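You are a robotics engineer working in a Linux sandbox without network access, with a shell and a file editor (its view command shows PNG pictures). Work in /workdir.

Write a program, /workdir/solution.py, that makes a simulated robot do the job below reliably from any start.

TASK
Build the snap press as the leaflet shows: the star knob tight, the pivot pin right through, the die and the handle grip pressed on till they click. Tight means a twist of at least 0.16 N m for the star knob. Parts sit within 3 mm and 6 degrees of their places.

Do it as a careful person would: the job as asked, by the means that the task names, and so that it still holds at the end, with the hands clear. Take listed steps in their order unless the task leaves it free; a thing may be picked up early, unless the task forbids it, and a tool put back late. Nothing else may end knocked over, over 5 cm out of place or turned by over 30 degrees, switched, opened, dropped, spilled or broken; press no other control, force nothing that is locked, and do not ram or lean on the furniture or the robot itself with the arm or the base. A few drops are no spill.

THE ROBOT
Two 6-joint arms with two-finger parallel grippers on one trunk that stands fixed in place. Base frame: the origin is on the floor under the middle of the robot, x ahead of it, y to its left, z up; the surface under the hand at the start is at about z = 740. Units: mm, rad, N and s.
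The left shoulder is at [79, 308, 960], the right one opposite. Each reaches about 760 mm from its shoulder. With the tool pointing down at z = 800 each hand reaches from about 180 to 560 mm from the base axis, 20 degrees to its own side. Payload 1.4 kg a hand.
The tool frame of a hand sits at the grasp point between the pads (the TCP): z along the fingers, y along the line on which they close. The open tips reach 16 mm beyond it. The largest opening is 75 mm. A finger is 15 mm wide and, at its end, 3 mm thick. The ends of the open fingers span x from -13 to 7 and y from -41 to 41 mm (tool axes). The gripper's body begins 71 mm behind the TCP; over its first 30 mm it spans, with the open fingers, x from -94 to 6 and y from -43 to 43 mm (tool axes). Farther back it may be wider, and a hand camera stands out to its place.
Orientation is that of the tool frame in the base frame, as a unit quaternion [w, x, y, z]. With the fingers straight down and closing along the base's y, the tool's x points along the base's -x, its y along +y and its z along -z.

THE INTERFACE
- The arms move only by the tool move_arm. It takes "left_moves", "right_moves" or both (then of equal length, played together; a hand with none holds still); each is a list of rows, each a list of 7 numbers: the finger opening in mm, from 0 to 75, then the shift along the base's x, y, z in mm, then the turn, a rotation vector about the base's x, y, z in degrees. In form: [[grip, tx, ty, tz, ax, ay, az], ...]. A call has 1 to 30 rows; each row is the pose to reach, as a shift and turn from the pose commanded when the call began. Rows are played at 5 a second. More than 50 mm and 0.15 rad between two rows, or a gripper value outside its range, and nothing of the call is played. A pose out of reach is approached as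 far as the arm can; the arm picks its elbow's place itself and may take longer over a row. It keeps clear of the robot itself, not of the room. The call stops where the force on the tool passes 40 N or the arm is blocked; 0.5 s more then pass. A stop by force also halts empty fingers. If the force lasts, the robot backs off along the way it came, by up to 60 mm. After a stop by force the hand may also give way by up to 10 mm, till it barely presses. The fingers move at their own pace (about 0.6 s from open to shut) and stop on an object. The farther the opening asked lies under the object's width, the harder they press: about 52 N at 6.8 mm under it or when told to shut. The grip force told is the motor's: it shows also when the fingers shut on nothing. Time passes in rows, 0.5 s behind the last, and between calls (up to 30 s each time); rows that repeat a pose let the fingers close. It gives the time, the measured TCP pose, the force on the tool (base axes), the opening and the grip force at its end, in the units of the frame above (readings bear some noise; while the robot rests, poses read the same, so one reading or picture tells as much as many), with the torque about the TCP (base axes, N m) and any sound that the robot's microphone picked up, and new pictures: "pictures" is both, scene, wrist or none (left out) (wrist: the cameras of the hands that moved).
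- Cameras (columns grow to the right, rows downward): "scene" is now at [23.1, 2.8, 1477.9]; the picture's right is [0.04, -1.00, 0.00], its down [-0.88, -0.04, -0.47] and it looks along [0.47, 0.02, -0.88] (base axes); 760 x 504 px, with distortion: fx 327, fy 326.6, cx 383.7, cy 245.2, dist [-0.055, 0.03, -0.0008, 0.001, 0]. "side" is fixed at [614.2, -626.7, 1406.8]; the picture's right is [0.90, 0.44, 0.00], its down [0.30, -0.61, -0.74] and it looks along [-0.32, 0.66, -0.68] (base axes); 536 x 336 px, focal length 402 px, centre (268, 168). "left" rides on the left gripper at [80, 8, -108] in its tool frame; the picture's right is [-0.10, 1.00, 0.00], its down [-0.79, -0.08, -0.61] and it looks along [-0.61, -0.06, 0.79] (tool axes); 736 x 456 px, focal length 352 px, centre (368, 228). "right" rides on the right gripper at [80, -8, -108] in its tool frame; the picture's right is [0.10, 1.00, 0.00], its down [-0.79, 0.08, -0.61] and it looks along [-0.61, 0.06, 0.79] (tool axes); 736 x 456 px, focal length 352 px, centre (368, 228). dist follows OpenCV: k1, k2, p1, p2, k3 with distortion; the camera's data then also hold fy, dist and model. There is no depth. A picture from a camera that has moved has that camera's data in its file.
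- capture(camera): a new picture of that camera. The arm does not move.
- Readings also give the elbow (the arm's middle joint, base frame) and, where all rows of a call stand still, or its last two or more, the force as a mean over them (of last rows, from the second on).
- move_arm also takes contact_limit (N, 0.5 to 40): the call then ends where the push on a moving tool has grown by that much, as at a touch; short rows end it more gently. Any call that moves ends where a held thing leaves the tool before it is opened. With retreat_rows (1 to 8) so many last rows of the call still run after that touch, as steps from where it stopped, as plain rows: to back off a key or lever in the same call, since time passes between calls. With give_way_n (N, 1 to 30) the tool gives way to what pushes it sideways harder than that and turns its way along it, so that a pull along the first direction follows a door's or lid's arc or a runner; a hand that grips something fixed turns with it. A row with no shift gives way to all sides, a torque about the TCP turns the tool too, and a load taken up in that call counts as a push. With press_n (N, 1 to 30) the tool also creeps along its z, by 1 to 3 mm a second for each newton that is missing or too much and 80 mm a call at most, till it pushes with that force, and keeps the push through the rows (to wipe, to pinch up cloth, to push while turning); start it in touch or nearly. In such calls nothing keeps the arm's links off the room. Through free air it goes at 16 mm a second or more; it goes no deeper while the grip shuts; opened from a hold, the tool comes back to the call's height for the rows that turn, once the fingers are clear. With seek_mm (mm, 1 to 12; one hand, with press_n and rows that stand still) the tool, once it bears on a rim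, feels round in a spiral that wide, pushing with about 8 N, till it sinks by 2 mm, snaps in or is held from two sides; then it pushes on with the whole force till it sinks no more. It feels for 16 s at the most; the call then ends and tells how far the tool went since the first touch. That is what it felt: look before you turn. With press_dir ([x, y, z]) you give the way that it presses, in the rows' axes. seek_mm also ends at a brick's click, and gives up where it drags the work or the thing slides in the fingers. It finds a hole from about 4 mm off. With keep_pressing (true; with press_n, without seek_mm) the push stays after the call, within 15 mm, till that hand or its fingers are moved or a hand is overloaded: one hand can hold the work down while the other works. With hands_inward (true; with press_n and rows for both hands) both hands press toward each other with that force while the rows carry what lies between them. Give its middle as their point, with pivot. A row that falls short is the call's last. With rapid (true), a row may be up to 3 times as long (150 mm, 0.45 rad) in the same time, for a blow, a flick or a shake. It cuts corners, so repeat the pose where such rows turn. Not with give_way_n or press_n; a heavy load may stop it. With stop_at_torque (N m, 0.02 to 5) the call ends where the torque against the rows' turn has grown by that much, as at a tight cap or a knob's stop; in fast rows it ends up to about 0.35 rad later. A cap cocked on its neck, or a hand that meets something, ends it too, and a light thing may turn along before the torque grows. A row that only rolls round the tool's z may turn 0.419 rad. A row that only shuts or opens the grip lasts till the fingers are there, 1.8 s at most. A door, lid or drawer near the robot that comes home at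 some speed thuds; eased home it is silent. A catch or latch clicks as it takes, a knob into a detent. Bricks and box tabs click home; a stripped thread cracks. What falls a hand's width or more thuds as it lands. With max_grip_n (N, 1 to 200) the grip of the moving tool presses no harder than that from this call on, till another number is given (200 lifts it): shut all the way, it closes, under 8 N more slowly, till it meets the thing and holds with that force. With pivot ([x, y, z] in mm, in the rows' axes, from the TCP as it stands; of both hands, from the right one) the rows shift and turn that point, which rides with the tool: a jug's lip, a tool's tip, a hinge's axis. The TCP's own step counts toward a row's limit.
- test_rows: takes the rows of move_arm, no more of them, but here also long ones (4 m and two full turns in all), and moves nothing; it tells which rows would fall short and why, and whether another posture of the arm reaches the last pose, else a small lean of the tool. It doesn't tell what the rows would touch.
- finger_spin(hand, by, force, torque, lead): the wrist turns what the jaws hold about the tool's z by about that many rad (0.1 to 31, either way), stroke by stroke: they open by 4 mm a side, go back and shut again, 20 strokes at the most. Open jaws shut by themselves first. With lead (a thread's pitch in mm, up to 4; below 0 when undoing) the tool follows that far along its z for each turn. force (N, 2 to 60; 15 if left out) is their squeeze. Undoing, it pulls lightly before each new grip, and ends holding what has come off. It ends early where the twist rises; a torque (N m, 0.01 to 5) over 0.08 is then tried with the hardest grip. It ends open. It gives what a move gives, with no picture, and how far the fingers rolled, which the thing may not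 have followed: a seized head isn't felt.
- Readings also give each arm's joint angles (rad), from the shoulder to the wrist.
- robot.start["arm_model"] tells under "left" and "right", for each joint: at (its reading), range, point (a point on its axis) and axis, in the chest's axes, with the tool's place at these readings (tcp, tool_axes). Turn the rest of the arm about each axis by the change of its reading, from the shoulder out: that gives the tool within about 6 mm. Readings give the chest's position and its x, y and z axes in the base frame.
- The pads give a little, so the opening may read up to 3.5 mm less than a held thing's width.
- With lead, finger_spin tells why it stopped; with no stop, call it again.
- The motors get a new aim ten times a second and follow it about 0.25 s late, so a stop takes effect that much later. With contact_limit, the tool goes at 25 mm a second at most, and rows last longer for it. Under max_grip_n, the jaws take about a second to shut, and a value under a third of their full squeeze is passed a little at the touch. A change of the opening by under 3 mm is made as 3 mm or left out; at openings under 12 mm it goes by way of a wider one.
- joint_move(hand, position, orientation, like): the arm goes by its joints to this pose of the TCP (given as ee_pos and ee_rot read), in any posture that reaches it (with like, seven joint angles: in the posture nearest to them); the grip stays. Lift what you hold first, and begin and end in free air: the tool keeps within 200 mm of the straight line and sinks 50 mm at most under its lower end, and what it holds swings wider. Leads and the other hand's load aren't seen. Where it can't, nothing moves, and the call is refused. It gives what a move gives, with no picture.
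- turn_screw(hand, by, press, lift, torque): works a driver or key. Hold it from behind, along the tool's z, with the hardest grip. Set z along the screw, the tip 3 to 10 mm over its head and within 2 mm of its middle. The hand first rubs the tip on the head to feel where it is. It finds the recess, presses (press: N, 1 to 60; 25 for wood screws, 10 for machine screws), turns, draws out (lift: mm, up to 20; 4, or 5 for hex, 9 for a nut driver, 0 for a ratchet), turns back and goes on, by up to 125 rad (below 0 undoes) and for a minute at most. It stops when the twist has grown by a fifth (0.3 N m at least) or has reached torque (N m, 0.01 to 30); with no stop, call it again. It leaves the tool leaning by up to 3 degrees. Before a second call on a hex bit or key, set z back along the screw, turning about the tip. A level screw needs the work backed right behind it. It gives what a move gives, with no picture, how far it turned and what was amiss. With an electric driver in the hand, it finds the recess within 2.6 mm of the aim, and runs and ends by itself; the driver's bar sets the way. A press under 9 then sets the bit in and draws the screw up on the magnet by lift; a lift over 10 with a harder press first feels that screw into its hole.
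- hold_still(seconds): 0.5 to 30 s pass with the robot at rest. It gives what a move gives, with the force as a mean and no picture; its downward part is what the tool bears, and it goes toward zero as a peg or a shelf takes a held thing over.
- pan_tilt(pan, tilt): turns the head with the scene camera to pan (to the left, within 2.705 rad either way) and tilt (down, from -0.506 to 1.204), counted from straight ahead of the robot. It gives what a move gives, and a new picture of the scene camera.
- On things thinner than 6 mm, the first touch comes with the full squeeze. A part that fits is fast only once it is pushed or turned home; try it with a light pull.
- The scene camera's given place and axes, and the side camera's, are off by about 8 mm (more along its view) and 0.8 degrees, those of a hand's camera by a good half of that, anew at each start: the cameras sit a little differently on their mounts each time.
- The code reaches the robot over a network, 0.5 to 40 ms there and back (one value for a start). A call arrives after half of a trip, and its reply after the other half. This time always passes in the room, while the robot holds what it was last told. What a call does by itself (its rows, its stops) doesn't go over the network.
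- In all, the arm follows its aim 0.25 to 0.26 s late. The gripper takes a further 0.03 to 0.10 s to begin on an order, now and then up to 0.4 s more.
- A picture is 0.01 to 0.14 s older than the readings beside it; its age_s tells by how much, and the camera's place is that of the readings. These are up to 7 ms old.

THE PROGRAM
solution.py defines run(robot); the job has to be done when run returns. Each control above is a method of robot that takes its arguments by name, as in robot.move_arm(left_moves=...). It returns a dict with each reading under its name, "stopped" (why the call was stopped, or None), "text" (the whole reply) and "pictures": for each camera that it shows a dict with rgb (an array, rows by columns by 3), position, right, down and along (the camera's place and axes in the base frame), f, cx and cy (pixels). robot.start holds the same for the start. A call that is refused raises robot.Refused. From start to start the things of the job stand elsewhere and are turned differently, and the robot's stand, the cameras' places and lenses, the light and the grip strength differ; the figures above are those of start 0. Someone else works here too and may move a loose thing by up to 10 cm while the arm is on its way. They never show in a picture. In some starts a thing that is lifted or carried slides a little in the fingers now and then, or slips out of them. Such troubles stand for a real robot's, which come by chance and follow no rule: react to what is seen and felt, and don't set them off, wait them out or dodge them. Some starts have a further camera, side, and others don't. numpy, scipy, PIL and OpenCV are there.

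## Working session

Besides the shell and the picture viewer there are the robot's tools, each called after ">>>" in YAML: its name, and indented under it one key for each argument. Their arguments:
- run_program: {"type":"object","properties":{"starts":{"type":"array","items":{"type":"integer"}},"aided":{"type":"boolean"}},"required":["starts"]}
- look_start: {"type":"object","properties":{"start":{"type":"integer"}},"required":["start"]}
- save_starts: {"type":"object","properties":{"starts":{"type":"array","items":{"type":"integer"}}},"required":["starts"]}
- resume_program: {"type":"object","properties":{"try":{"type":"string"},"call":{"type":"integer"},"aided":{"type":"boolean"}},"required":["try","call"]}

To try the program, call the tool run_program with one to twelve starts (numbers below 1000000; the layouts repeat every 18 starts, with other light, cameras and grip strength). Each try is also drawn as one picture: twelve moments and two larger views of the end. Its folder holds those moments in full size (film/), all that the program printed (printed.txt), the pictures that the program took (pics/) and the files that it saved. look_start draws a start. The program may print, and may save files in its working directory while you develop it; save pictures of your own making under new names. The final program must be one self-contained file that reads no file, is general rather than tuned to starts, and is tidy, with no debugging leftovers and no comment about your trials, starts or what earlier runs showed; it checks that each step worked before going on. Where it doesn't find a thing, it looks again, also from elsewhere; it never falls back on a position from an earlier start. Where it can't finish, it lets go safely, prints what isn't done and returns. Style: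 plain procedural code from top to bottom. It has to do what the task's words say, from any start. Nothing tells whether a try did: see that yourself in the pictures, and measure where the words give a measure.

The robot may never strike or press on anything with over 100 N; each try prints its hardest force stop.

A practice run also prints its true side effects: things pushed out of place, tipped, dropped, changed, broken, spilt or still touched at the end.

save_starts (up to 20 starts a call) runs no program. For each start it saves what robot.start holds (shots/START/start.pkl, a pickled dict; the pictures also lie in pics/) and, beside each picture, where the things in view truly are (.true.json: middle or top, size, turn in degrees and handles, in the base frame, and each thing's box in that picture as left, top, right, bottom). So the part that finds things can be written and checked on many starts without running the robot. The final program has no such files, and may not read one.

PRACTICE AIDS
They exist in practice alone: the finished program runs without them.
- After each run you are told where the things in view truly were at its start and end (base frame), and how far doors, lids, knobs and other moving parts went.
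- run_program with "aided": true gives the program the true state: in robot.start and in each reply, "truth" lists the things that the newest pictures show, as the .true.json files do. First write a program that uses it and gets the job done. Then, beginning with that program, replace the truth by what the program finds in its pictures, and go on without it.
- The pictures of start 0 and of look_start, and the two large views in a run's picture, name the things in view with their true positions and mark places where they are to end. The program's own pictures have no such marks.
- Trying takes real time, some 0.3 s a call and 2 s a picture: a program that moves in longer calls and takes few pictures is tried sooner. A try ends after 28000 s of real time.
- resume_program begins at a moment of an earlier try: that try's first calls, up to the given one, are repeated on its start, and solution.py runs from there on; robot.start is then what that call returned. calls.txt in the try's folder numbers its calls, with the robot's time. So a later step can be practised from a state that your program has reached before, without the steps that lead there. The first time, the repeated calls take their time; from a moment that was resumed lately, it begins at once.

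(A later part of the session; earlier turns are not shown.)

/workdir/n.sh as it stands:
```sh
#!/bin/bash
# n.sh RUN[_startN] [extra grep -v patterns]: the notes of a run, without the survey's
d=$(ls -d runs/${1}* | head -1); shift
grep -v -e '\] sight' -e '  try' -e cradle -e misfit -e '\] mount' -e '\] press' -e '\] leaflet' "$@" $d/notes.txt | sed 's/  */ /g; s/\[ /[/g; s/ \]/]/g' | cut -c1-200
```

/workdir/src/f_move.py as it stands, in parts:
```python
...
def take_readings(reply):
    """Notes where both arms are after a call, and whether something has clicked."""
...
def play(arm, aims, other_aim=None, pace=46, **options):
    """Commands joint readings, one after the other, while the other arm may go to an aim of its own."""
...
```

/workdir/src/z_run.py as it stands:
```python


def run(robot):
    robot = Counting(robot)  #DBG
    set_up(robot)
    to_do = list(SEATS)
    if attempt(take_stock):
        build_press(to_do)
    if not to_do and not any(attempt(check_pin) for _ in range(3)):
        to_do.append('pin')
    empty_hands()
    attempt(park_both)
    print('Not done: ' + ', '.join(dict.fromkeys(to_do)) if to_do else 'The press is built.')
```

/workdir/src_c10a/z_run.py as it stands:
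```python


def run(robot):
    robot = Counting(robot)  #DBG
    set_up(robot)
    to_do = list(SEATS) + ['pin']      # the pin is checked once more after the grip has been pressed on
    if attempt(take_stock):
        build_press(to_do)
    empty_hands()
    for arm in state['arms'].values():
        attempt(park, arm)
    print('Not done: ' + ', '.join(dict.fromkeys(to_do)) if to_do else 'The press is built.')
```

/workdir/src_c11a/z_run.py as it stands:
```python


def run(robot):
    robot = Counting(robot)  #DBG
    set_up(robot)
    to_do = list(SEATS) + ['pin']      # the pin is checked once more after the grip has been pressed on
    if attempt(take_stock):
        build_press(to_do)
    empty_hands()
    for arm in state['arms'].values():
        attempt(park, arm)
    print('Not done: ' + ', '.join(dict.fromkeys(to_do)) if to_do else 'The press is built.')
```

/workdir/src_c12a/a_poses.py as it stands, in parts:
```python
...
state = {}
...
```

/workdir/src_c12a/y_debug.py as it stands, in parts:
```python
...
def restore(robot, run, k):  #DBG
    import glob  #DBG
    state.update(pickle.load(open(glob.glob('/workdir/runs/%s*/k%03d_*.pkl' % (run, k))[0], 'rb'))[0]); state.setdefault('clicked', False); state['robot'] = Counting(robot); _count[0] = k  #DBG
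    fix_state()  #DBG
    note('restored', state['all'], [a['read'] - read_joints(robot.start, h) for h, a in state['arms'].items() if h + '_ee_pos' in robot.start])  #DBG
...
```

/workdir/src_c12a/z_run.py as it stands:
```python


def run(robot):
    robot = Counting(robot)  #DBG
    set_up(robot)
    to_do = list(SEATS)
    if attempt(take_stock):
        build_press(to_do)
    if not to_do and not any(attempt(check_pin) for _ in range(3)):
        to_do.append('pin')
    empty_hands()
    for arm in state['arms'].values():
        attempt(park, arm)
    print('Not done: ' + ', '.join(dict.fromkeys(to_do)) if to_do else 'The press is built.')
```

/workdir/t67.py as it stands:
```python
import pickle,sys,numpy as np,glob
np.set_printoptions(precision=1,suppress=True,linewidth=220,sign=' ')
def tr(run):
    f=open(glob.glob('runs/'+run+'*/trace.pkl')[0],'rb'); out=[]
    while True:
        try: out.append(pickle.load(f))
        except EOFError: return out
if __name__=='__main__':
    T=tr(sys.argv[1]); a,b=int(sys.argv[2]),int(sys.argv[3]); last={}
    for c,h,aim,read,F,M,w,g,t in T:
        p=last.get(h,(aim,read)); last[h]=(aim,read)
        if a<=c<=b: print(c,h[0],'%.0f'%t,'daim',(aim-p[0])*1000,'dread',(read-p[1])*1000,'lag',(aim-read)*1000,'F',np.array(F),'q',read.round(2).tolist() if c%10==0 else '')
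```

```bash
cd /workdir && cat src/l_insert.py src/m_knob.py
```

```text
# ------------------------------------------------------------------ putting parts into their seats

LATERAL = [0, 1, 3, 4, 5]
CLICKING = ('die', 'grip')
GUIDED = ('ram', 'pin')      # parts that their bore keeps in line
SPRINGINESS = .4      # the push in N for each mm that the tool is ordered beyond what it touches
SPIRAL = np.array([[r * math.cos(a), r * math.sin(a)] for r, a in zip(np.sqrt(np.arange(20)), np.sqrt(np.arange(20)) * 4)])
PLAY = {'head': (.5, .5, 1.5), 'lever': (2, 1, 2.5)}      # degrees by which these can turn in their seats
FINGERTIPS = np.array(grid([-5.5, 5], [-2.3, 2.3], [14.5])).T


def viewpoints(arm, point, near, far, n=5000):
    """Joint angles and camera poses, at random, from which a hand's camera shows a point."""
    turned = facing(bearing(arm, point) + rng.uniform(-90, 90, n), rng.uniform(-10, 90, n), rng.uniform(-40, 40, n))
    T = viewing_poses(arm, point, turned @ rz(rng.uniform(-90, 90, n)), rng.uniform(near, far, n), rng.uniform(-.7, .7, n))
    q, room = joints_for(arm, T)
    q, T = q[room > .12], T[room > .12]
    free = clearance(arm, q, surroundings(), 12) > 16
    return q[free], T[free] @ arm['mount']


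def watch(arm, name, T, eye=None, others=(), landmark=None):
    """Brings a hand's camera to where it shows a part at pose T and what takes it (or a landmark), from another side than an eye.

    It keeps out of the way of the other arm at the joint angles listed in others.
    """
    other, point, landmark = partner_of(arm), T[:3, 3] if others else middle_of(name, T), landmark or SEATS[name]['on']
    q, cameras = viewpoints(arm, point, 140, 340)
    for beside in others:
        free = clearance(arm, q, [], 12, beside=beside) > 12
        q, cameras = q[free], cameras[free]

    def across(eyes):
        sight = apply(inv(T), eyes) - apply(inv(T), point)
        both, sideways = [np.einsum('...i,...j', v, v) for v in (unit(sight), unit(np.cross(sight, UP)))]
        return (.7 * sideways * PARTS[name]['round'] + .3 * (np.eye(3) - both)) / norm(sight)[..., None, None] ** 2
    blur = np.linalg.inv(across(cameras[:, :3, 3]) + (5e-6 * np.eye(3) if eye is None else across(eye)) + 1e-8 * np.eye(3))
    sharp = 1 / (blur[:, 0, 0] + blur[:, 1, 1] + .2 * blur[:, 2, 2])
    world, view = [(MODELS[thing], P) for thing, P in state['things'].items() if thing != name], take_view(arm)
    world.append((fingers(round(other['width'])), T @ inv(other['held']['T']) if other['held'] else other['T']))

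    def shown(k, thing, P):
        own = fingers(12), cameras[k] @ inv(arm['mount'])
        picture = shot(view, cameras[k], RIGID, [item for item in world if item[1] is not P] + [own])
        return len(outline(view, MODELS[thing], picture['look'] @ P, picture['others'])['X'])

    def worth(k):
        anchor = shown(k, landmark, state['things'][landmark])
        return shown(k, name, T) * norm(cameras[k, :3, 3] - point) * sharp[k] ** .5 * ramp(anchor, -20, 120)
    ready_fingers(arm, 12)
    for k in sorted(np.argsort(-sharp)[:60], key=worth)[:-7:-1]:
        try:
            move_to(arm, q[k])
            note('watch', cameras[k, :3, 3] - point, 'own', eye is not None and eye - point, len(q))  #DBG
            return
        except Setback:
            continue
    raise Setback('the %s camera finds no place to watch from' % arm['hand'])


def anchored(picture, model, T):
    """A picture whose camera's pose has been corrected on a thing that stands at pose T, and how well that thing shows in it."""
    carry = adjoint(inv(picture['look'] @ T))
    doubt, fixed = carry @ picture['slack'] @ carry.T + spread(1, .3), [dict(picture, slack=RIGID)]
    found = fit(model, T, doubt, fixed, WIDE[1:])
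    if found['score'] < .55 and found['count'] > 80:
        starts = [(T, WIDE)] + [(pose(None, 4 * side * axis) @ T, WIDE[1:]) for axis in picture['look'][:3, :3] for side in (-1, 1)]
        other = max([fit(model, start, doubt, fixed, rounds, T) for start, rounds in starts], key=merit)
        found = other if other['score'] > max(.48, 1.15 * found['score']) and other['count'] > 80 else found
    note('   anchor', picture['view'].get('hand'), found['score'], found['count'], six(gap(T, found['T'])))  #DBG
    picture = dict(picture, support=found['each'][0]['support'])
    if found['score'] < .3 or found['count'] < 40:
        return picture
    look = picture['look'] @ found['T'] @ inv(T)
    carry = adjoint(look @ T)
    return dict(picture, look=look, slack=carry @ (found['doubt'] * 2 + spread(.15, .05)) @ carry.T)


def weakest(found):
    """The least share of a fit's outline that any one picture bears out."""
    return min([each['support'].mean() for each in found['each'] if len(each['support']) > 14], default=0)


def measure(name, views, arm=None):
    """Fits a part near its seat in pictures that are first tied to the base, and then to what takes the part.

    If an arm holds the part, the first view is that arm's.
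    """
    things = state['things']
    pictures = [world_shot(view, 'base', slack=camera_doubt(view) * 2 + spread(1, .2)) for view in views]
    pictures = [anchored(picture, MODELS['base'], things['base']) for picture in pictures]
    support = np.concatenate([picture['support'] for picture in pictures])
    if len(support) > 90 and support.mean() < .12:
        raise Setback('the press is not where it was')

    def showing(thing):
        return [dict(world_shot(p['view'], thing, camera=inv(p['look'])), slack=p['slack']) for p in pictures]
    for thing in ['head'] * (name not in ('die', 'head')) + ['lever'] * (name == 'grip' and not state['clicked']):
        seat, shown, degrees = seat_of(thing), showing(thing), PLAY[thing]
        starts = [(things[thing], NEAR[1:]), (seat, WIDE[1:])] + [(seat @ rz(yaw * degrees[2]), NEAR[1:]) for yaw in (-1, 0, 1)]
        found = max([fit(MODELS[thing], start, spread(.5, degrees), shown, rounds, seat) for start, rounds in starts], key=merit)
        note('   receiver', thing, found['score'], found['count'], six(gap(seat_of(thing), found['T'])))  #DBG
        if found['score'] > .35 and found['count'] > 50:
            things[thing] = found['T']
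            pictures = [anchored(picture, MODELS[thing], things[thing]) for picture in showing(thing)]
    T, tool = things[name], arm and inv(arm['mount'] @ pictures[0]['look'])
    if arm:
        prior, carry = tool @ arm['held']['grasp'], adjoint(inv(pictures[0]['look'] @ T))
        doubt, starts = hold_doubt(arm['held']) + carry @ pictures[0]['slack'] @ carry.T, [(T, NEAR), (prior, NEAR)]
    elif name in GUIDED and is_in(name, 1):
        prior, doubt = seat_for(name, T) @ shift(0, 0, miss_of(name)[2]), spread((.5, .5, 3), .8)
        starts = [(prior, NEAR), (prior, WIDE[1:]), (seat_for(name, T), NEAR)]
    else:
        prior, doubt = T, upright_doubt(name, T, *((1, 1) if name == 'spring' else (2.5, 2.5)))
        starts = [(T, NEAR), (T, WIDE[1:]), (seat_for(name, T), NEAR)]
    found = max([fit(MODELS[name], start, doubt, showing(name), rounds, prior) for start, rounds in starts], key=merit)
    if arm and weakest(found) < .33:
        slid = find_slid(arm['held'], tool, showing(name))
        note('slid2?', found['score'], weakest(found), slid['score'], weakest(slid), six(gap(tool, slid['T'] @ inv(arm['held']['grasp']))))  #DBG
        if merit(slid) > 1.2 * merit(found):
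            found = slid
            arm['held']['grasp'] = arm['held']['seen'] = inv(tool) @ slid['T']
    note('measure', name, keep('measure', views, T, found['T']), found['score'], [len(e['support']) for e in found['each']], np.array([e['support'].mean() for e in found['each'] if len(e['support'])]), 'by', six(gap(T, found['T'])), 'seat', six(gap(seat_of(name), found['T'] @ inv(seat_for(name, found['T'])) @ seat_of(name))), 'sd', np.sqrt(np.diag(found['doubt'])[:3]))  #DBG
    return found


def eye_of(arm):
    return apply(arm['T'], arm['mount'][:3, 3])


def locate_held(arm, way=None):
    """Finds with both cameras where the held part is, and tells whether they show it.

    Given the arm's joint angles along its way, the other hand looks from two sides and keeps off that way.
    """
    name, other = arm['held']['name'], partner_of(arm)
    views = [check_hold(arm), take_view(other)]
    if way:
        watch(other, name, state['things'][name], eye_of(other), way)
        views.append(take_view(other))
    found = measure(name, views, arm)
    if found['score'] < .25 or weakest(found) < .14:
        return False
    arm['held']['T'] = inv(arm['T']) @ found['T']
    place_arm(arm)
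    return True


def line_up(arm, name, height):
    """Holds a part in line with its seat, at some height over it."""
    for _ in range(4):
        approach(arm, seat_for(name, state['things'][name]) @ shift(0, 0, height) @ inv(arm['held']['T']), 1.2)
        before = state['things'][name]
        if not locate_held(arm):
            raise Setback('the cameras do not show the %s in the hand' % name)
        change = gap(before, state['things'][name])
        if norm(change[:3]) < 1.5 and norm(change[3:]) < 2 * DEG:
            return


def feed(arm, seat, grasp, touch, inside, goal, most, steer=(), counter=lambda force: None):
    """Feeds a part down its seat's axis, with the tool at pose grasp in the part's frame.

    Above the height touch it learns how far the tool trails its order; any more lag than that is a push.
    Above the height inside the part is kept in line, and felt round in a spiral (over a slot, to and fro) if it stalls;
    below, only the axes to steer are. The feed ends at the height goal, at a click or at the most force. Gives the height then.
    """
    def miss():
        return gap(seat, arm['T'] @ inv(grasp))
    order, clicked = gap(seat, commanded(arm) @ inv(grasp)), state['clicked']
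    spiral = list(np.diff(SPIRAL, axis=0) * ((1.5, 0) if 1 in steer and 0 not in steer else 1))
    start = miss()[2]
    trails = start - order[2] + 4
    for _ in range(90):
        height = miss()[2]
        if touch < height < start - 2.5:
            trails = min(height - order[2], (trails + height - order[2]) / 2 + 1)
        push = (height - order[2] - trails - 2) * SPRINGINESS
        note('   feed', six(miss()), 'trails', trails, 'f', push, 'F', arm['force'] @ seat[:3, :3], 'w', arm['width'], len(spiral))  #DBG
        if state['clicked'] > clicked or height < goal or (push > most if height < inside else not spiral):
            break
        if height > inside and push > min(most, 2):
            order[:2] += spiral.pop(0)
        else:
            axes = list(steer if height < inside else LATERAL) if push < 0 else []
            order[axes] -= .6 * miss()[axes]
            order[2] -= 2.5 if height > inside or most < 3 and height < 6 else 5
        aim = order.copy()
        aim[2] = max(order[2], height - trails - 4)
        force = (aim[2] - order[2]) * SPRINGINESS
        if bear(arm, [seat @ step(aim) @ grasp], -force * seat[:3, 2], apply(seat, UP * height), other_aim=counter(force))['stopped']:
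            break
    for _ in range(2):
        order[2] = max(order[2], miss()[2] - trails + 1.5)
        bear(arm, [seat @ step(order) @ grasp], np.zeros(3), seat[:3, 3], other_aim=counter(0))
    note('   eased', six(miss()), arm['force'] @ seat[:3, :3])  #DBG
    return miss()[2]


def hook_over(arm, seat, grasp):
    """Sets the spring down askew, draws its low side against the boss and rights it, so that it slips over."""
    def askew(side, share=1.):
        return rz(side) @ shift(2.2 * share, 0, 0) @ ry(11 * share) @ rz(-side) @ grasp
    sides = np.arange(0, 360, 30)
    q, room = joints_for(arm, seat @ shift(0, 0, 2) @ askew(sides))
    side = sides[np.minimum(clearance(arm, q, surroundings('spring'), arm['width']), 50 * room).argmax()]
    approach(arm, seat @ shift(0, 0, 18) @ askew(side), 1.2)
    feed(arm, seat, askew(side), 8, 8, -4, 1.2, LATERAL)
    inward = -(seat @ rz(side))[:3, 0]
    for shares, force in (([1, 1], -2 * UP), ([1, 1, 1, .8, .6, .4, .2, 0, 0], 2.5 * (inward - UP)), ([0, 0], -2.5 * UP)):
        bear(arm, [seat @ askew(side, share) for share in shares], force, seat[:3, 3])
        note('   hook', side, six(gap(seat, arm['T'] @ inv(grasp))), arm['force'])  #DBG
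    glide(arm, arm['T'])


def is_in(name, slack=0.):
    """Whether a part sits as deep and as straight as it has to when the fingers let go of it."""
    miss = miss_of(name)
    aside = norm(miss[:2]) < SEATS[name]['aside'] + slack and (name != 'lever' or abs(miss[1]) < 1.3 + slack * .4)
    return aside and miss[2] < SEATS[name]['within'] + slack and norm(miss[3:]) < (6 + 3 * slack) * DEG


def insert(arm):
    """Carries the held part to its seat and feeds it in; draws it out again if it does not get there."""
    name, held = arm['held']['name'], arm['held']
    entry, short, push = (SEATS[name][key] for key in ('entry', 'short', 'push'))
    inside, goal = entry - 4.5, short if name in ('ram', 'lever', 'pin') else -5
    seat = best_turn(arm, way_in(name))[0] @ shift(0, 0, -short)
    tools = [seat @ shift(0, 0, height) @ inv(held['T']) for height in (short, entry + 5, entry + 30)]
    move_to(arm, joints_for(arm, tools[2])[0])
    check_hold(arm)
    way = list(joints_for(arm, np.array([T @ shift(0, 0, -back) for T in tools for back in (0, 45)]))[0])
    watch(partner_of(arm), name, tools[1] @ held['T'], apply(tools[1], arm['mount'][:3, 3]), way)
    try:
        line_up(arm, name, entry + 22)
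        for _ in range(4):
            height = entry + 10 if miss_of(name)[2] > inside - 12 else miss_of(name)[2] + 14
            line_up(arm, name, height)
            locate_held(arm, way)
            seat, touch = seat_for(name, state['things'][name]), entry + 1 if height > entry else height - 9
            if name == 'spring':
                hook_over(arm, seat, inv(held['T']))
            else:
                feed(arm, seat, inv(held['T']), touch, inside, goal, push, (1, 3) * (name == 'lever'))
            locate_held(arm)
            if is_in(name):
                for _ in range(2):
                    if name == 'grip' and not state['clicked']:
                        press_grip(arm)
                return
        raise Setback('the %s does not go in' % name)
    except Setback:
        if arm['held'] and state['clicked'] and name in CLICKING:
            return
        if arm['held']:
            glide(arm, tools[2])
        raise


def fingertip_grasp(face, *without, arms=None):
    """An arm, and its tool's pose in the frame of a face, for pushing along the face's -z with closed fingertips."""
    n, options = 3000, []
    tips = rz(rng.uniform(0, 360, n)) @ ry(rng.uniform(0, 50, n)) @ rz(rng.uniform(0, 360, n)) @ DOWN @ shift(0, 0, -14)
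    corners = placed(tips, FINGERTIPS)
    tips[:, :3, 3] -= corners[np.arange(n), corners[..., 2].argmin(1)] * [.7, .7, 1]
    for arm in arms or state['arms'].values():
        q, room = joints_for(arm, np.array([face @ shift(0, 0, z) @ tips for z in (0, 35)]))
        k = np.nonzero(room.min(0) > .1)[0][:600]
        if len(k):
            gaps = clearance(arm, q[:, k].reshape(-1, 6), surroundings(*without), 0, alone=not arms).reshape(2, -1).min(0)
            score = (gaps > 3) * ramp(gaps, -5, 10) * ramp(room.min(0)[k], -.1, .4) * tips[k, 2, 2] ** 2
            options.append((score.max(), arm, tips[k[score.argmax()]]))
    score, arm, tip = max(options, key=lambda option: option[0], default=(0, None, None))
    if not score:
        raise Setback('no hand reaches there to push')
    note('fingertip', arm['hand'], score, angle_between(-UP, tip[:3, 2]))  #DBG
    return arm, tip


def bring_fingertips(arm, face, tip, gap_):
    """Takes the closed fingertips to just before a face."""
    ready_fingers(arm, 0, max_grip_n=200)
    move_to(arm, joints_for(arm, face @ shift(0, 0, 25) @ tip)[0])
    learn_from(take_view(arm))
    approach(arm, face @ shift(0, 0, gap_) @ tip, 1.2)


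def push_home(name, most):
    """Pushes a part along its axis with closed fingertips on its end, with up to a force."""
    face, out = seat_of(name) @ shift(0, 0, MODELS[name]['V'][:, 2].max()), max(miss_of(name)[2], 0)
    arm, tip = fingertip_grasp(face, name)
    park(partner_of(arm))
    bring_fingertips(arm, face @ shift(0, 0, out), tip, 9)
    height = feed(arm, face, tip, out + 2, out + 2, -25 if most > 5 else -2.5, most)
    state['things'][name] = seat_for(name, state['things'][name]) @ shift(0, 0, np.clip(height, 0, out))
    glide(arm, face @ shift(0, 0, out + 25) @ tip)


def press_grip(arm):
    """Pushes the held grip on till it clicks, while the other hand holds the press against it."""
    back = state['things']['head'] @ shift(0, 48, 73) @ rx(90)
    other, tip = fingertip_grasp(back, 'head', 'lever', arms=[partner_of(arm)])
    bring_fingertips(other, back, tip, 3)
    resting, grasp, height = commanded(other), inv(arm['held']['T']), miss_of('grip')[2]

    def counter(force):
        return pushing(other, back @ shift(0, 0, -3 * (force > 0)) @ inv(back) @ resting, -force * back[:3, 2], back[:3, 3])
    seat = state['things']['grip'] @ shift(0, 0, -height)
    approach(arm, seat @ shift(0, 0, height + 15) @ grasp, 2)
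    feed(arm, seat, grasp, height + 4, 50, -30, 29, counter=counter)
    glide(other, back @ shift(0, 0, 25) @ tip)
    state['things']['lever'] = seat_of('lever')


def centre_grip(arm):
    """Swings the lever, which has some play on its pin, till the held grip stands over the middle of the base."""
    things, pivot = state['things'], seat_of('lever')[:3, 3]
    watch(partner_of(arm), 'grip', things['grip'], eye_of(arm), [arm['q']], 'base')
    for _ in range(3):
        if not locate_held(arm):
            return
        aside = apply(inv(things['base']), middle_of('grip', things['grip']))[0]
        note('centre', aside)  #DBG
        if abs(aside) < 1:
            return
        settle(arm, about(pivot, spin(2, aside / norm(middle_of('grip', things['grip']) - pivot))) @ arm['T'], .7)


# ------------------------------------------------------------------ screwing the knob down

PITCH, THREAD = 1.25, 7.5
TWIST = .5


def plan_strokes():
    """The arm, the grasp and the azimuths with which the knob on its stud is turned best."""
    seat, world, options = seat_of('knob'), surroundings('knob'), []
    for arm in state['arms'].values():
        azimuths = bearing(arm, seat[:3, 3]) + np.arange(150, -151, -5)
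        for lean in range(10, 56, 5):
            G = shift(0, 0, 16) @ facing(0, lean) @ shift(3, 0, -3)
            tools = seat @ rz(azimuths) @ G
            q, room = joints_for(arm, np.array([tools, shift(0, 0, THREAD) @ tools, tools @ shift(0, 0, -30)]))
            room = np.minimum(room.min(0), clearance(arm, q[0], world, 48, alone=True) / 15)
            for count in range(9, 26, 2):
                least = np.lib.stride_tricks.sliding_window_view(room, count).min(1)
                score = min(least.max(), .2) * count ** .5 * (1 - lean / 150)
                options.append((score, arm, G, azimuths[least.argmax():][:count]))
    return max(options, key=lambda option: option[0])[1:]


def tighten():
    """Runs the knob down with a light grip, which slips at the stop, and then tightens it with a firm one."""
    seat, (arm, G, azimuths) = seat_of('knob'), plan_strokes()
    note('strokes', arm['hand'], azimuths[[0, -1]], angle_between(-UP, G[:3, 2]))  #DBG
    height, free, firm, twist = min(miss_of('knob')[2], THREAD), [], False, 0

    def at(azimuth):
        return seat @ shift(0, 0, max(height, 0)) @ rz(azimuth) @ G
    park(partner_of(arm))
    ready_fingers(arm, 46)
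    move_to(arm, joints_for(arm, at(azimuths[0]) @ shift(0, 0, -35))[0])
    learn_from(take_view(arm))
    glide(arm, at(azimuths[0]))
    while twist < TWIST and height > -THREAD:
        set_opening(arm, 0, max_grip_n=200 if firm else 10)
        if arm['width'] < 25:
            break
        azimuth = azimuths[0] if firm else azimuths[-1]
        if not firm:
            bear(arm, [at(a) for a in azimuths], -2 * UP * (len(free) < 4), seat[:3, 3])
        while azimuth > azimuths[-1] and twist < TWIST:
            azimuth -= 1 if twist > .1 else 2.5
            follow(arm, [at(azimuth)] * 2)
            twist = arm['moment'][2] - np.median(free or .08)
            note('  firm', azimuth, twist, six(gap(at(azimuth) @ inv(G), arm['T'] @ inv(G))))  #DBG
        note('  stroke', height, arm['moment'][2], arm['width'], six(gap(at(azimuth) @ inv(G), arm['T'] @ inv(G))))  #DBG
        if len(free) < 8 and height > 3:
            free.append(arm['moment'][2])
        height -= PITCH * (azimuths[0] - azimuth) / 360
        dragged = norm((arm['T'] - at(azimuth))[:2, 3]) > 8
        firm = arm['moment'][2] > np.median(free or .08) + .1 or dragged or height < -1.5
        glide(arm, arm['T'])
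        set_opening(arm, 46)
        if twist < TWIST:
            follow(arm, [at(a) for a in azimuths[::-1]])
    set_opening(arm, 46, max_grip_n=200)
    glide(arm, arm['T'] @ shift(0, 0, -30))
    state['things']['knob'] = seat @ shift(0, 0, max(height, 0))
    if twist < TWIST:
        raise Setback('the knob does not get tight')
```

```bash
cd /workdir && ./n.sh 050_start123 -e feed -e anchor -e receiver -e stroke -e firm | sed -n '/DONE knob/,$p' | head -70; python3 t67.py 050_start123 410 430
```

```text
[350 69] DONE knob k048@441 [-0.1 -0.6 0.7 -0.5 -0.6 0.] False
[350 71] nudge spring left [-51.96 30. 0.] 0.1 [0.75 0.37 -0.55] [25.36 -28.36 4.96]
[373 72] bears left [-0.7 -3.6 -0.1 0.5 -0.1 -0.6] [3.99 -1.13 0.6]
[377 72] bears left [-0.7 -3.7 -1. 0.4 0.1 -0.2] [0.3 -0.1 0.8]
[380 72] bears left [-0. -5.9 -0.7 1. -0.2 -0.6] [3.2 -0.52 0.4]
[382 72] SETBACK something is in the way of the left hand k049@474
[390 75] again spring k050@487 0.77 [148.58 289.93 1.1]
[390 76] plan spring left direct score 0.18 start 0.3 goal 1.0 sure 0.6 w 28.0 lean 41.68 best [0.3 0.] [1. 0.]
[392 76] last look spring k051@490 0.52 51 [1.03 -0.6 0.02]
[402 76] SETBACK something is in the way of the left hand k052@500
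[403 76] base k053@502 0.58 0.49 0.48 [0.3 -0. -0. 0. 0. -0.1]
[410 79] again spring k054@514 0.74 [149.28 290.03 1.06]
[410 81] plan spring left direct score 0.07 start 0.28 goal 1.0 sure 0.24 w 28.0 lean 41.7 best [0.28 0.] [1. 0.]
[412 81] last look spring k055@517 0.55 51 [0.85 -0.49 -0.03]
[420 82] TEXT ['stopped in row 1 (left hand): the arm was blocked (hand on something outside); the commanded pose is now the measured one'] {}
[420 82] STOP left stopped in row 1 (left hand): the arm was blocked (hand on something outside); the commanded pose is now the measured one [] [-15.9 -0.29 1.8] [0.04 1.42 -1.08 -1.11 0.01 -0.11]
[421 82] TEXT ['stopped in row 1 (left hand): the force on the tool passed its limit at 40 N (the readings are from after the stop); the commanded pose is now the measured one'] {}
[421 82] STOP left stopped in row 1 (left hand): the force on the tool passed its limit at 40 N (the readings are from after the stop); the commanded pose is now the measured one [] [-9. 0.66 1.6] [0.
[423 82] TEXT ['stopped in row 1 (left hand): the force on the tool passed its limit at 40 N (the readings are from after the stop); the commanded pose is now the measured one'] {}
[423 82] STOP left stopped in row 1 (left hand): the force on the tool passed its limit at 40 N (the readings are from after the stop); the commanded pose is now the measured one [] [-4.7 0.33 0.6] [0
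[425 82] bears left [-9.1 0.1 -5.8 -0. -1.3 -0.1] [-11.01 -0.92 1.6]
[427 82] at grasp [-20. 0.6 -11.8 -0.1 -2.9 0.] [-3.9 0.13 -0.7] 0.0
[429 82] SETBACK the fingers missed the spring k056@534
[430 82] base k057@536 0.51 0.49 0.49 [0.2 0. -0. 0. 0. -0.1]
[437 85] again spring k058@548 0.77 [148.26 289.36 0.99]
[437 87] plan spring left direct score 0.05 start 0.15 goal 0.38 sure 0.89 w 28.0 lean 43.06 best [0.31 0.] [1. 0.]
[439 87] last look spring k059@551 0.56 53 [1.15 0.1 0.13]
[441 87] bears left [-0.1 -0.3 0. -0.1 -0.1 -0.2] [-9.5 -0.23 0.9]
[444 87] SETBACK something is in the way of the left hand k060@556
[445 88] base k061@558 0.5 0.48 0.48 [0.3 0. -0. 0. 0. -0.1]
[452 91] again spring k062@570 0.66 [149.88 289.88 0.97]
[452 93] nudge spring left [-35. 0. 0.] 0.01 [0.6 0.21 -0.77] [26.85 -8.35 10.64]
[456 93] bears left [4.4 -4.7 -1.9 0.4 0.4 0.] [-4.9 0.33 0.2]
[457 93] SETBACK something is in the way of the left hand k063@576
[457 95] plan spring left direct score 0.03 start 0.26 goal 1.0 sure 0.1 w 28.0 lean 41.73 best [0.26 0.] [1. 0.]
[459 95] TEXT ['left hand out of reach, approached as far as the arm can: row 4 (row 4: the arm is stretched; short by 12.0 mm and 0.0 rad)', 'stopped in row 5 (left hand): the force on the tool passe
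[459 95] STOP left stopped in row 5 (left hand): the force on the tool passed its limit at 40 N (the readings are from after the stop); the commanded pose is now the measured one ['left hand out of re
[459 95] SETBACK the left arm was stopped: stopped in row 5 (left hand): the force on the tool passed its limit at 40 N (the readings are from after the stop); the commanded pose is now the measured o
[459 95] SETBACK the spring has to be taken in another way k065@578
[460 95] base k066@580 0.55 0.49 0.48 [0.3 -0. -0. 0. 0. -0.2]
[460 97] nudge spring left [-35. 0. 0.] 0.01 [0.67 0.23 -0.71] [26.68 -2.99 11.92]
[466 97] bears left [1.4 5.1 3.3 -0.3 0.1 -0.1] [1.7 0.59 -0.8]
[467 97] SETBACK something is in the way of the left hand k067@588
[467 99] plan spring left direct score 0.02 start 0.13 goal 0.38 sure 0.36 w 28.0 lean 43.09 best [0.26 0.] [1. 0.]
[470 99] last look spring k068@592 0.56 51 [-0.34 1.82 -0.57]
[483 99] at grasp [0.7 0.4 0.2 -0.1 0. -0.1] [-1. -0.69 1.1] 27.5
[484 99] hold spring k069@607 w 27.5 score 0.42 50 [0. 0. 0. 0. 0. 0.] F [4.7 -0.33 -0.4]
[485 99] hold spring k070@609 w 27.5 score 0.63 52 [0.4 -0.1 -0. 0. 0.4 0.1] F [4.59 -1.03 -0.8]
[487 100] watch [-170.46 -91.71 65.55] own [-76.9 105.93 38.45] 723
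[491 101] hold spring k071@617 w 27.5 score 0.65 52 [0.2 -0.1 0.4 0. 0.6 0.1] F [4.09 -1.93 0.7]
[491 101] measure spring k072@618 0.53 [53, 29] [0.65 0.39] by [-1.6 -0.6 -1. 0.1 -0.6 -0.1] seat [-0.4 -1.6 25.2 0.3 0.6 -0.] sd [0.37 0.28 0.22]
[494 101] bears left [4.7 -0.2 3.2 0. 0.6 -0.4] [5.29 -1.14 -1.1]
[496 101] SETBACK something is in the way of the left hand k073@623
[498 101] base k074@626 0.53 0.49 0.49 [0.3 0.1 -0. 0. 0. -0.1]
[499 102] hold spring k075@628 w 27.5 score 0.63 52 [0.4 -0.1 0.1 -0. 0.4 0.1] F [-1.49 1.21 0.3]
[501 103] watch [-215.46 -102.43 -29.7] own [-77.71 108.07 37.59] 694
[505 103] hold spring k076@636 w 27.5 score 0.63 52 [0.3 -0.1 0.2 0. 0.6 0.1] F [1.7 -0.71 -0.4]
[505 103] measure spring k077@637 0.54 [51, 32] [0.66 0.42] by [-1.3 -0.1 -0.2 -0.4 1. -0.2] seat [0.2 -2. 25.4 -0.6 -0.6 -0.] sd [0.35 0.27 0.27]
[506 103] hold spring k078@639 w 27.5 score 0.65 52 [0.3 -0.1 0.3 0. 0.5 0.] F [-1.6 0.01 -0.3]
[506 104] measure spring k079@640 0.62 [53, 31] [0.68 0.59] by [7.2 0.1 1.2 0.1 -1.1 0.5] seat [-4.8 5.6 16. 0.9 0.8 0.] sd [0.36 0.27 0.25]
[510 104] hold spring k080@645 w 27.5 score 0.6 52 [0.2 -0.1 0.3 -0.1 0.8 0.2] F [-1.3 0.31 -1.1]
[510 104] measure spring k081@646 0.51 [53, 32] [0.6 0.44] by [-3.2 -0.5 -0.6 -0.1 0.3 -0.1] seat [2.4 -1.7 12.6 -0.2 -0.1 -0.] sd [0.35 0.27 0.24]
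[513 104] bears left [2.5 -0.6 1.8 0.1 0.2 -0.2] [1.69 -0.81 -0.9]
[515 104] SETBACK something is in the way of the left hand k082@651
[517 104] base k083@654 0.5 0.48 0.49 [0.3 0. -0. 0. 0. -0.1]
[517 105] put down spring [-138.43 -17.01 14.08] 0.64 0
[519 105] hold spring k084@657 w 27.5 score 0.71 53 [0.7 -0.2 -0.7 0. 0. 0.2] F [-0.49 1.2 0.3]
[548 105] eased [-0.1 -0.3 2.9 0.2 0.1 -0.1] [-0.29 1.6 -0.6]
[548 105] down [3. -0.9 -0.6 -0.3 -0.5 0.] [-0.29 1.6 -0.6]
[551 105] lies 0.19 [-0.3 0.9 -0.4 -2. -0.3 15.4]
410 l 892 daim [  463.1 -1155.9  1135.    154.3   351.2    47. ] dread [  457.7 -1136.5  1120.7   160.9   345.2    43.9] lag [ 4.  -6.2  1.2  5.5  5.8  2.2] F [ 2.7  1.3  1.6] q [0.73, -0.21, 0.26, -0.33, 0.04, -0.06]
411 l 899 daim [ 0.  0.  0.  0.  0.  0.] dread [ 2.  -5.4  6.6 -1.9  4.  -0. ] lag [ 2.  -0.7 -5.5  7.4  1.8  2.2] F [ 0.2 -0.1  0.5] q 
412 l 903 daim [ -681.6  1323.   -822.4 -1008.3   -44.3   -59. ] dread [ -678.1  1317.8  -825.6 -1003.8   -40.4   -50.9] lag [-1.5  4.5 -2.3  2.8 -2.2 -5.9] F [-3.  -1.2  0.8] q 
413 l 904 daim [ -10.3  170.7 -281.4  144.8   10.1   -0.8] dread [  -5.7  178.8 -288.1  148.6    5.3   -5.1] lag [-6.1 -3.6  4.4 -0.9  2.6 -1.6] F [-9.5 -1.7  1.2] q 
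414 l 905 daim [-3.5 -6.7  5.7 -3.2  4.5  3.4] dread [ -6.2   1.4 -15.6  12.3   1.7  -1.9] lag [ -3.5 -11.7  25.7 -16.5   5.4   3.7] F [-2.8  0.4 -0.7] q 
415 l 906 daim [   1.1  110.6 -169.6   54.9    4.7    6.7] dread [   3.7   85.1 -141.4   16.9    3.2    6. ] lag [-6.1 13.8 -2.5 21.5  6.9  4.4] F [ 0.7 -0.6 -0.3] q 
416 l 907 daim [ -0.3  24.1 -30.1  34.2   1.3   2. ] dread [ -4.3  34.9 -35.2  47.8   2.2   3. ] lag [-2.1  3.   2.6  7.9  6.   3.5] F [-9.  -0.4  1.9] q 
417 l 907 daim [ 1.2 -2.2 -5.4 -2.2 -0.2 -0.2] dread [  1.6   5.4 -13.8  10.    1.9   2. ] lag [-2.4 -4.6 11.  -4.4  3.9  1.2] F [-4.5  0.7  0.8] q 
418 l 908 daim [  0.8  -6.6   5.8 -10.4  -1.8  -1.8] dread [  0.5  -1.8  11.9 -10.2  -0.1   0. ] lag [-2.  -9.4  4.9 -4.5  2.3 -0.6] F [-9.2  0.   1. ] q 
419 l 909 daim [ 0.6 -5.6 -3.1 -2.4 -1.7 -1.8] dread [  0.5 -12.3   0.   -3.8   0.1  -2. ] lag [-1.9 -2.8  1.9 -3.   0.5 -0.4] F [-9.5 -0.1  1.5] q 
420 l 910 daim [  0.9  35.9 -37.8  12.1  -0.5   0.4] dread [ -0.9  33.  -36.    9.    0.   -0. ] lag [ 0.  0.  0.  0.  0.  0.] F [-15.9  -0.4   1.8] q [0.04, 1.42, -1.08, -1.11, 0.01, -0.11]
421 l 911 daim [ 1.9 -6.5 10.5 -6.6 -2.3  0.1] dread [ 1.9 -6.5 10.5 -6.6 -2.3  0.1] lag [ 0.  0.  0.  0.  0.  0.] F [-9.   0.6  1.6] q 
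422 l 912 daim [  0.1  27.4 -62.6  33.4  -0.2  -0.4] dread [ 1.   9.2 -2.9 10.1 -1.7  1.9] lag [ -1.   18.2 -59.7  23.4   1.5  -2.4] F [-2.5 -0.5 -1.2] q 
423 l 913 daim [  2.1 -12.8  51.5 -25.1  -1.7   0.4] dread [ 1.2  5.5 -8.2 -1.7 -0.2 -2. ] lag [ 0.  0.  0.  0.  0.  0.] F [-4.7  0.3  0.6] q 
424 l 914 daim [ -0.6  16.6 -54.2  26.9   1.   -0.4] dread [  0.  -18.6   0.5 -13.5   0.    0. ] lag [ -0.6  35.2 -54.7  40.4   1.   -0.4] F [ 5.1  0.8 -1.5] q 
425 l 915 daim [ -0.6  41.1 -76.2  48.8   1.   -0.4] dread [ -1.2   0.8 -21.4  14.6   0.2   1.9] lag [   0.1   75.5 -109.5   74.6    1.8   -2.8] F [-11.   -1.    1.6] q 
426 l 916 daim [ -0.4 -75.  109.7 -74.5  -1.8   1.8] dread [ 0.2  3.1 26.8  0.5  0.  -2. ] lag [ -0.4  -2.6 -26.6  -0.3  -0.    1.1] F [-13.2  -0.7   0.2] q 
427 l 919 daim [ 0.  0.  0.  0.  0.  0.] dread [  0.1 -29.2  -5.8 -22.4   0.   -0. ] lag [ -0.5  26.6 -20.8  22.1  -0.1   1.1] F [-3.9  0.1 -0.7] q 
428 l 920 daim [ 0.  0.  0.  0.  0.  0.] dread [ 0.2  6.  -6.8  1.2  0.1 -0. ] lag [ -0.7  20.5 -14.   20.9  -0.1   1.1] F [ 1.1  0.3 -0.1] q 
429 l 922 daim [   2.7 -318.   499.3 -156.1   -0.7   -4.3] dread [   1.8 -305.7  490.1 -139.    -0.     0. ] lag [ 0.2  8.3 -4.8  3.8 -0.8 -3.3] F [ 8.2 -0.1 -0.7] q 
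430 l 926 daim [  685.5 -1316.1   860.1   933.9    32.7    54.6] dread [  664.5 -1304.7   801.2   960.1    41.8    70.1] lag [ 21.1  -3.1  54.1 -22.4  -9.9 -18.8] F [ 0.  -0.3  0.3] q [0.71, -0.22, 0.2, -0.31, 0.05, -0.04]
```

```bash
cd /workdir && d=$(ls -d runs/050_start123*); sed -n 440,475p $d/calls.txt | cut -c1-220; cat body.py; cat build.sh
```

```text
440 785.0 s capture
441 785.0 s capture
442 793.7 s move_arm
443 794.9 s move_arm
444 798.9 s move_arm
445 798.9 s capture
446 800.0 s move_arm
447 801.0 s move_arm
448 801.7 s move_arm
449 802.5 s move_arm
450 803.2 s move_arm
451 804.0 s move_arm
452 804.9 s move_arm
453 805.6 s move_arm
454 806.4 s move_arm
455 807.1 s move_arm
456 807.9 s move_arm
457 808.7 s move_arm
458 809.8 s move_arm
459 810.5 s move_arm
460 811.2 s move_arm
461 812.0 s move_arm
462 812.7 s move_arm
463 813.5 s move_arm
464 814.5 s move_arm
465 815.2 s move_arm
466 816.2 s move_arm
467 817.1 s move_arm
468 817.9 s move_arm
469 818.6 s move_arm
470 819.5 s move_arm
471 820.5 s move_arm
472 821.2 s move_arm
473 822.2 s move_arm
474 823.7 s move_arm
475 828.1 s move_arm
def run(robot):
    restore(robot,'047_start110',93)
    to_do=['lever']
    build_press(to_do); print(to_do)
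#!/bin/bash
cat src/[a-y]_*.py ${1:-src/z_run.py} > solution.py
```

```bash
cd /workdir && cat > body.py <<'E'
def run(robot):
    restore(robot,'050_start123',57)
    r=state['robot']; arm=state['arms']['left']
    rep=play(arm,[arm['aim']]*2)
    print('lag',(arm['aim']-arm['read'])*1000, rep['left_ee_pos'], rep['t'])
    print(r.test_rows(left_moves=[[20,0,0,0,0,0,0]]))
    try:
        rep2=r.joint_move(hand='left',position=list(rep['left_ee_pos']),orientation=list(rep['left_ee_rot']),like=list(rep['left_joint angles']))
        print(rep2['text'])
    except robot.Refused as e:
        print('refused',e); return
    old=arm['read']; take_readings(rep2); print('moved',(arm['read']-old)*1000)
    arm['aim']=old
    for d in ([.1,.1,.1,-.1,.1,.1],[-.1,-.1,-.1,.1,-.1,-.1],[-.4,.3,-.1,-.3,.1,.5],[.4,-.3,.1,.3,-.1,-.5]):
        rep=play(arm,[arm['aim']+d]*3)
        print('lag',(arm['aim']-arm['read'])*1000, rep['t'], arm['width'])
E
./build.sh body.py
```

```text
(no output)
```

>>> resume_program:
  try: "050_start123"
  call: 536

```text
start 123: the program ran to its end; ended at 935 s after 7 calls; force stops 2, the hardest at 40 N; side effects: none; picture: runs/051_start123/film.png
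truly, at the start (base frame, mm): press head middle [422.0, -14.0, 792.0], turned -66.0 degrees; return spring middle [761.0, 323.0, 750.0], turned -3.0 degrees; press ram middle [370.0, 193.0, 785.0], turned -31.0 degrees; press lever middle [530.0, -187.0, 769.0], turned 82.0 degrees; pivot pin middle [450.0, -230.0, 767.0], turned -90.0 degrees; lower die middle [370.0, 347.0, 752.0], turned 62.0 degrees; star knob middle [473.0, -179.0, 760.0], turned -134.0 degrees; handle grip middle [535.0, 270.0, 766.0], turned 177.0 degrees; coiled strap middle [460.0, 631.0, 749.0], turned 90.0 degrees; folded orange pouch middle [560.0, 615.0, 749.0], turned -96.0 degrees
truly, at the end (base frame, mm): press head middle [585.0, 39.0, 877.0], turned -90.0 degrees; return spring middle [732.0, 339.0, 750.0], turned -3.0 degrees; press ram middle [370.0, 193.0, 785.0], turned -31.0 degrees; press lever middle [530.0, -187.0, 769.0], turned 75.0 degrees; pivot pin middle [450.0, -230.0, 767.0], turned -90.0 degrees; lower die middle [585.0, 90.0, 779.0], turned 60.0 degrees; star knob middle [585.0, -10.0, 876.0], turned -79.0 degrees; handle grip middle [535.0, 270.0, 766.0], turned 177.0 degrees; coiled strap middle [460.0, 631.0, 749.0], turned 90.0 degrees
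truly, parts that move: pink mailer right inner wall turns from 90 (shut) to 0 (open) degrees: 0 at the start, 0 to 0 on the way, 0 at the end; pink mailer right wall top turns from 90 (shut) to 0 (open) degrees: 0 at the start, 0 to 0 on the way, 0 at the end; pink mailer right outer wall turns from 90 (shut) to 0 (open) degrees: -0 at the start, -0 to -0 on the way, -0 at the end; pink mailer right front ear turns from 90 (shut) to 0 (open) degrees: -0 at the start, -0 to -0 on the way, -0 at the end; pink mailer right back ear turns from 90 (shut) to 0 (open) degrees: 0 at the start, 0 to 0 on the way, 0 at the end
lag [ 20.93  -3.02  54.22 -22.43 -10.05 -18.73] [235.6, 466.0, 1039.7] 928.1
{'stopped': None, 'text': 'every row is in reach', 'every row is in reach': '', 'pictures': {}}
t: 928.9
left_ee_pos: [235.7, 466.0, 1039.6]
left_ee_rot: [0.138, -0.33, 0.93, 0.083]
left_contact_force: [1.1, 0.4, 0.1]
left_moment: [0.02, 0.0, -0.02]
left_grip_width: 44.0
left_grasp_force: 0.0
left_joint angles: [-0.712, -0.216, 0.0, 1.773, 1.264, 1.623, -0.04]
left_elbow: [32.0, 275.8, 1218.0]
right_ee_pos: [226.2, -461.4, 1029.8]
right_ee_rot: [0.123, 0.368, 0.92, -0.059]
right_contact_force: [-0.6, -0.1, 0.4]
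right_moment: [-0.02, 0.01, -0.03]
right_grip_width: 11.5
right_grasp_force: 0.0
right_joint angles: [-0.757, -0.218, 0.0, 1.808, 1.279, 1.59, 0.002]
right_elbow: [33.0, -275.0, 1218.1]
chest position: [0.1, -0.1, 960.1]
chest axes: [[1.0, 0.0, 0.0], [0.0, 1.0, 0.0], [0.0, 0.0, 1.0]]
head pan, tilt: [0.049, 1.018]
stops so far: 3, the hardest at 40 N
moved [-1.43  0.16  0.08 -0.09  0.38 -0.1 ]
lag [8.07 3.89 0.28 3.36 0.03 1.99] 930.2 44.0
lag [  2.21   1.87  -5.     0.13  -3.86 -12.04] 931.6 44.0
lag [-1.65  6.4  -4.75 -3.25  4.18  2.98] 933.5 44.0
lag [ 1.8  -1.2   2.75  1.97 -2.13 -2.97] 935.4 44.0
```

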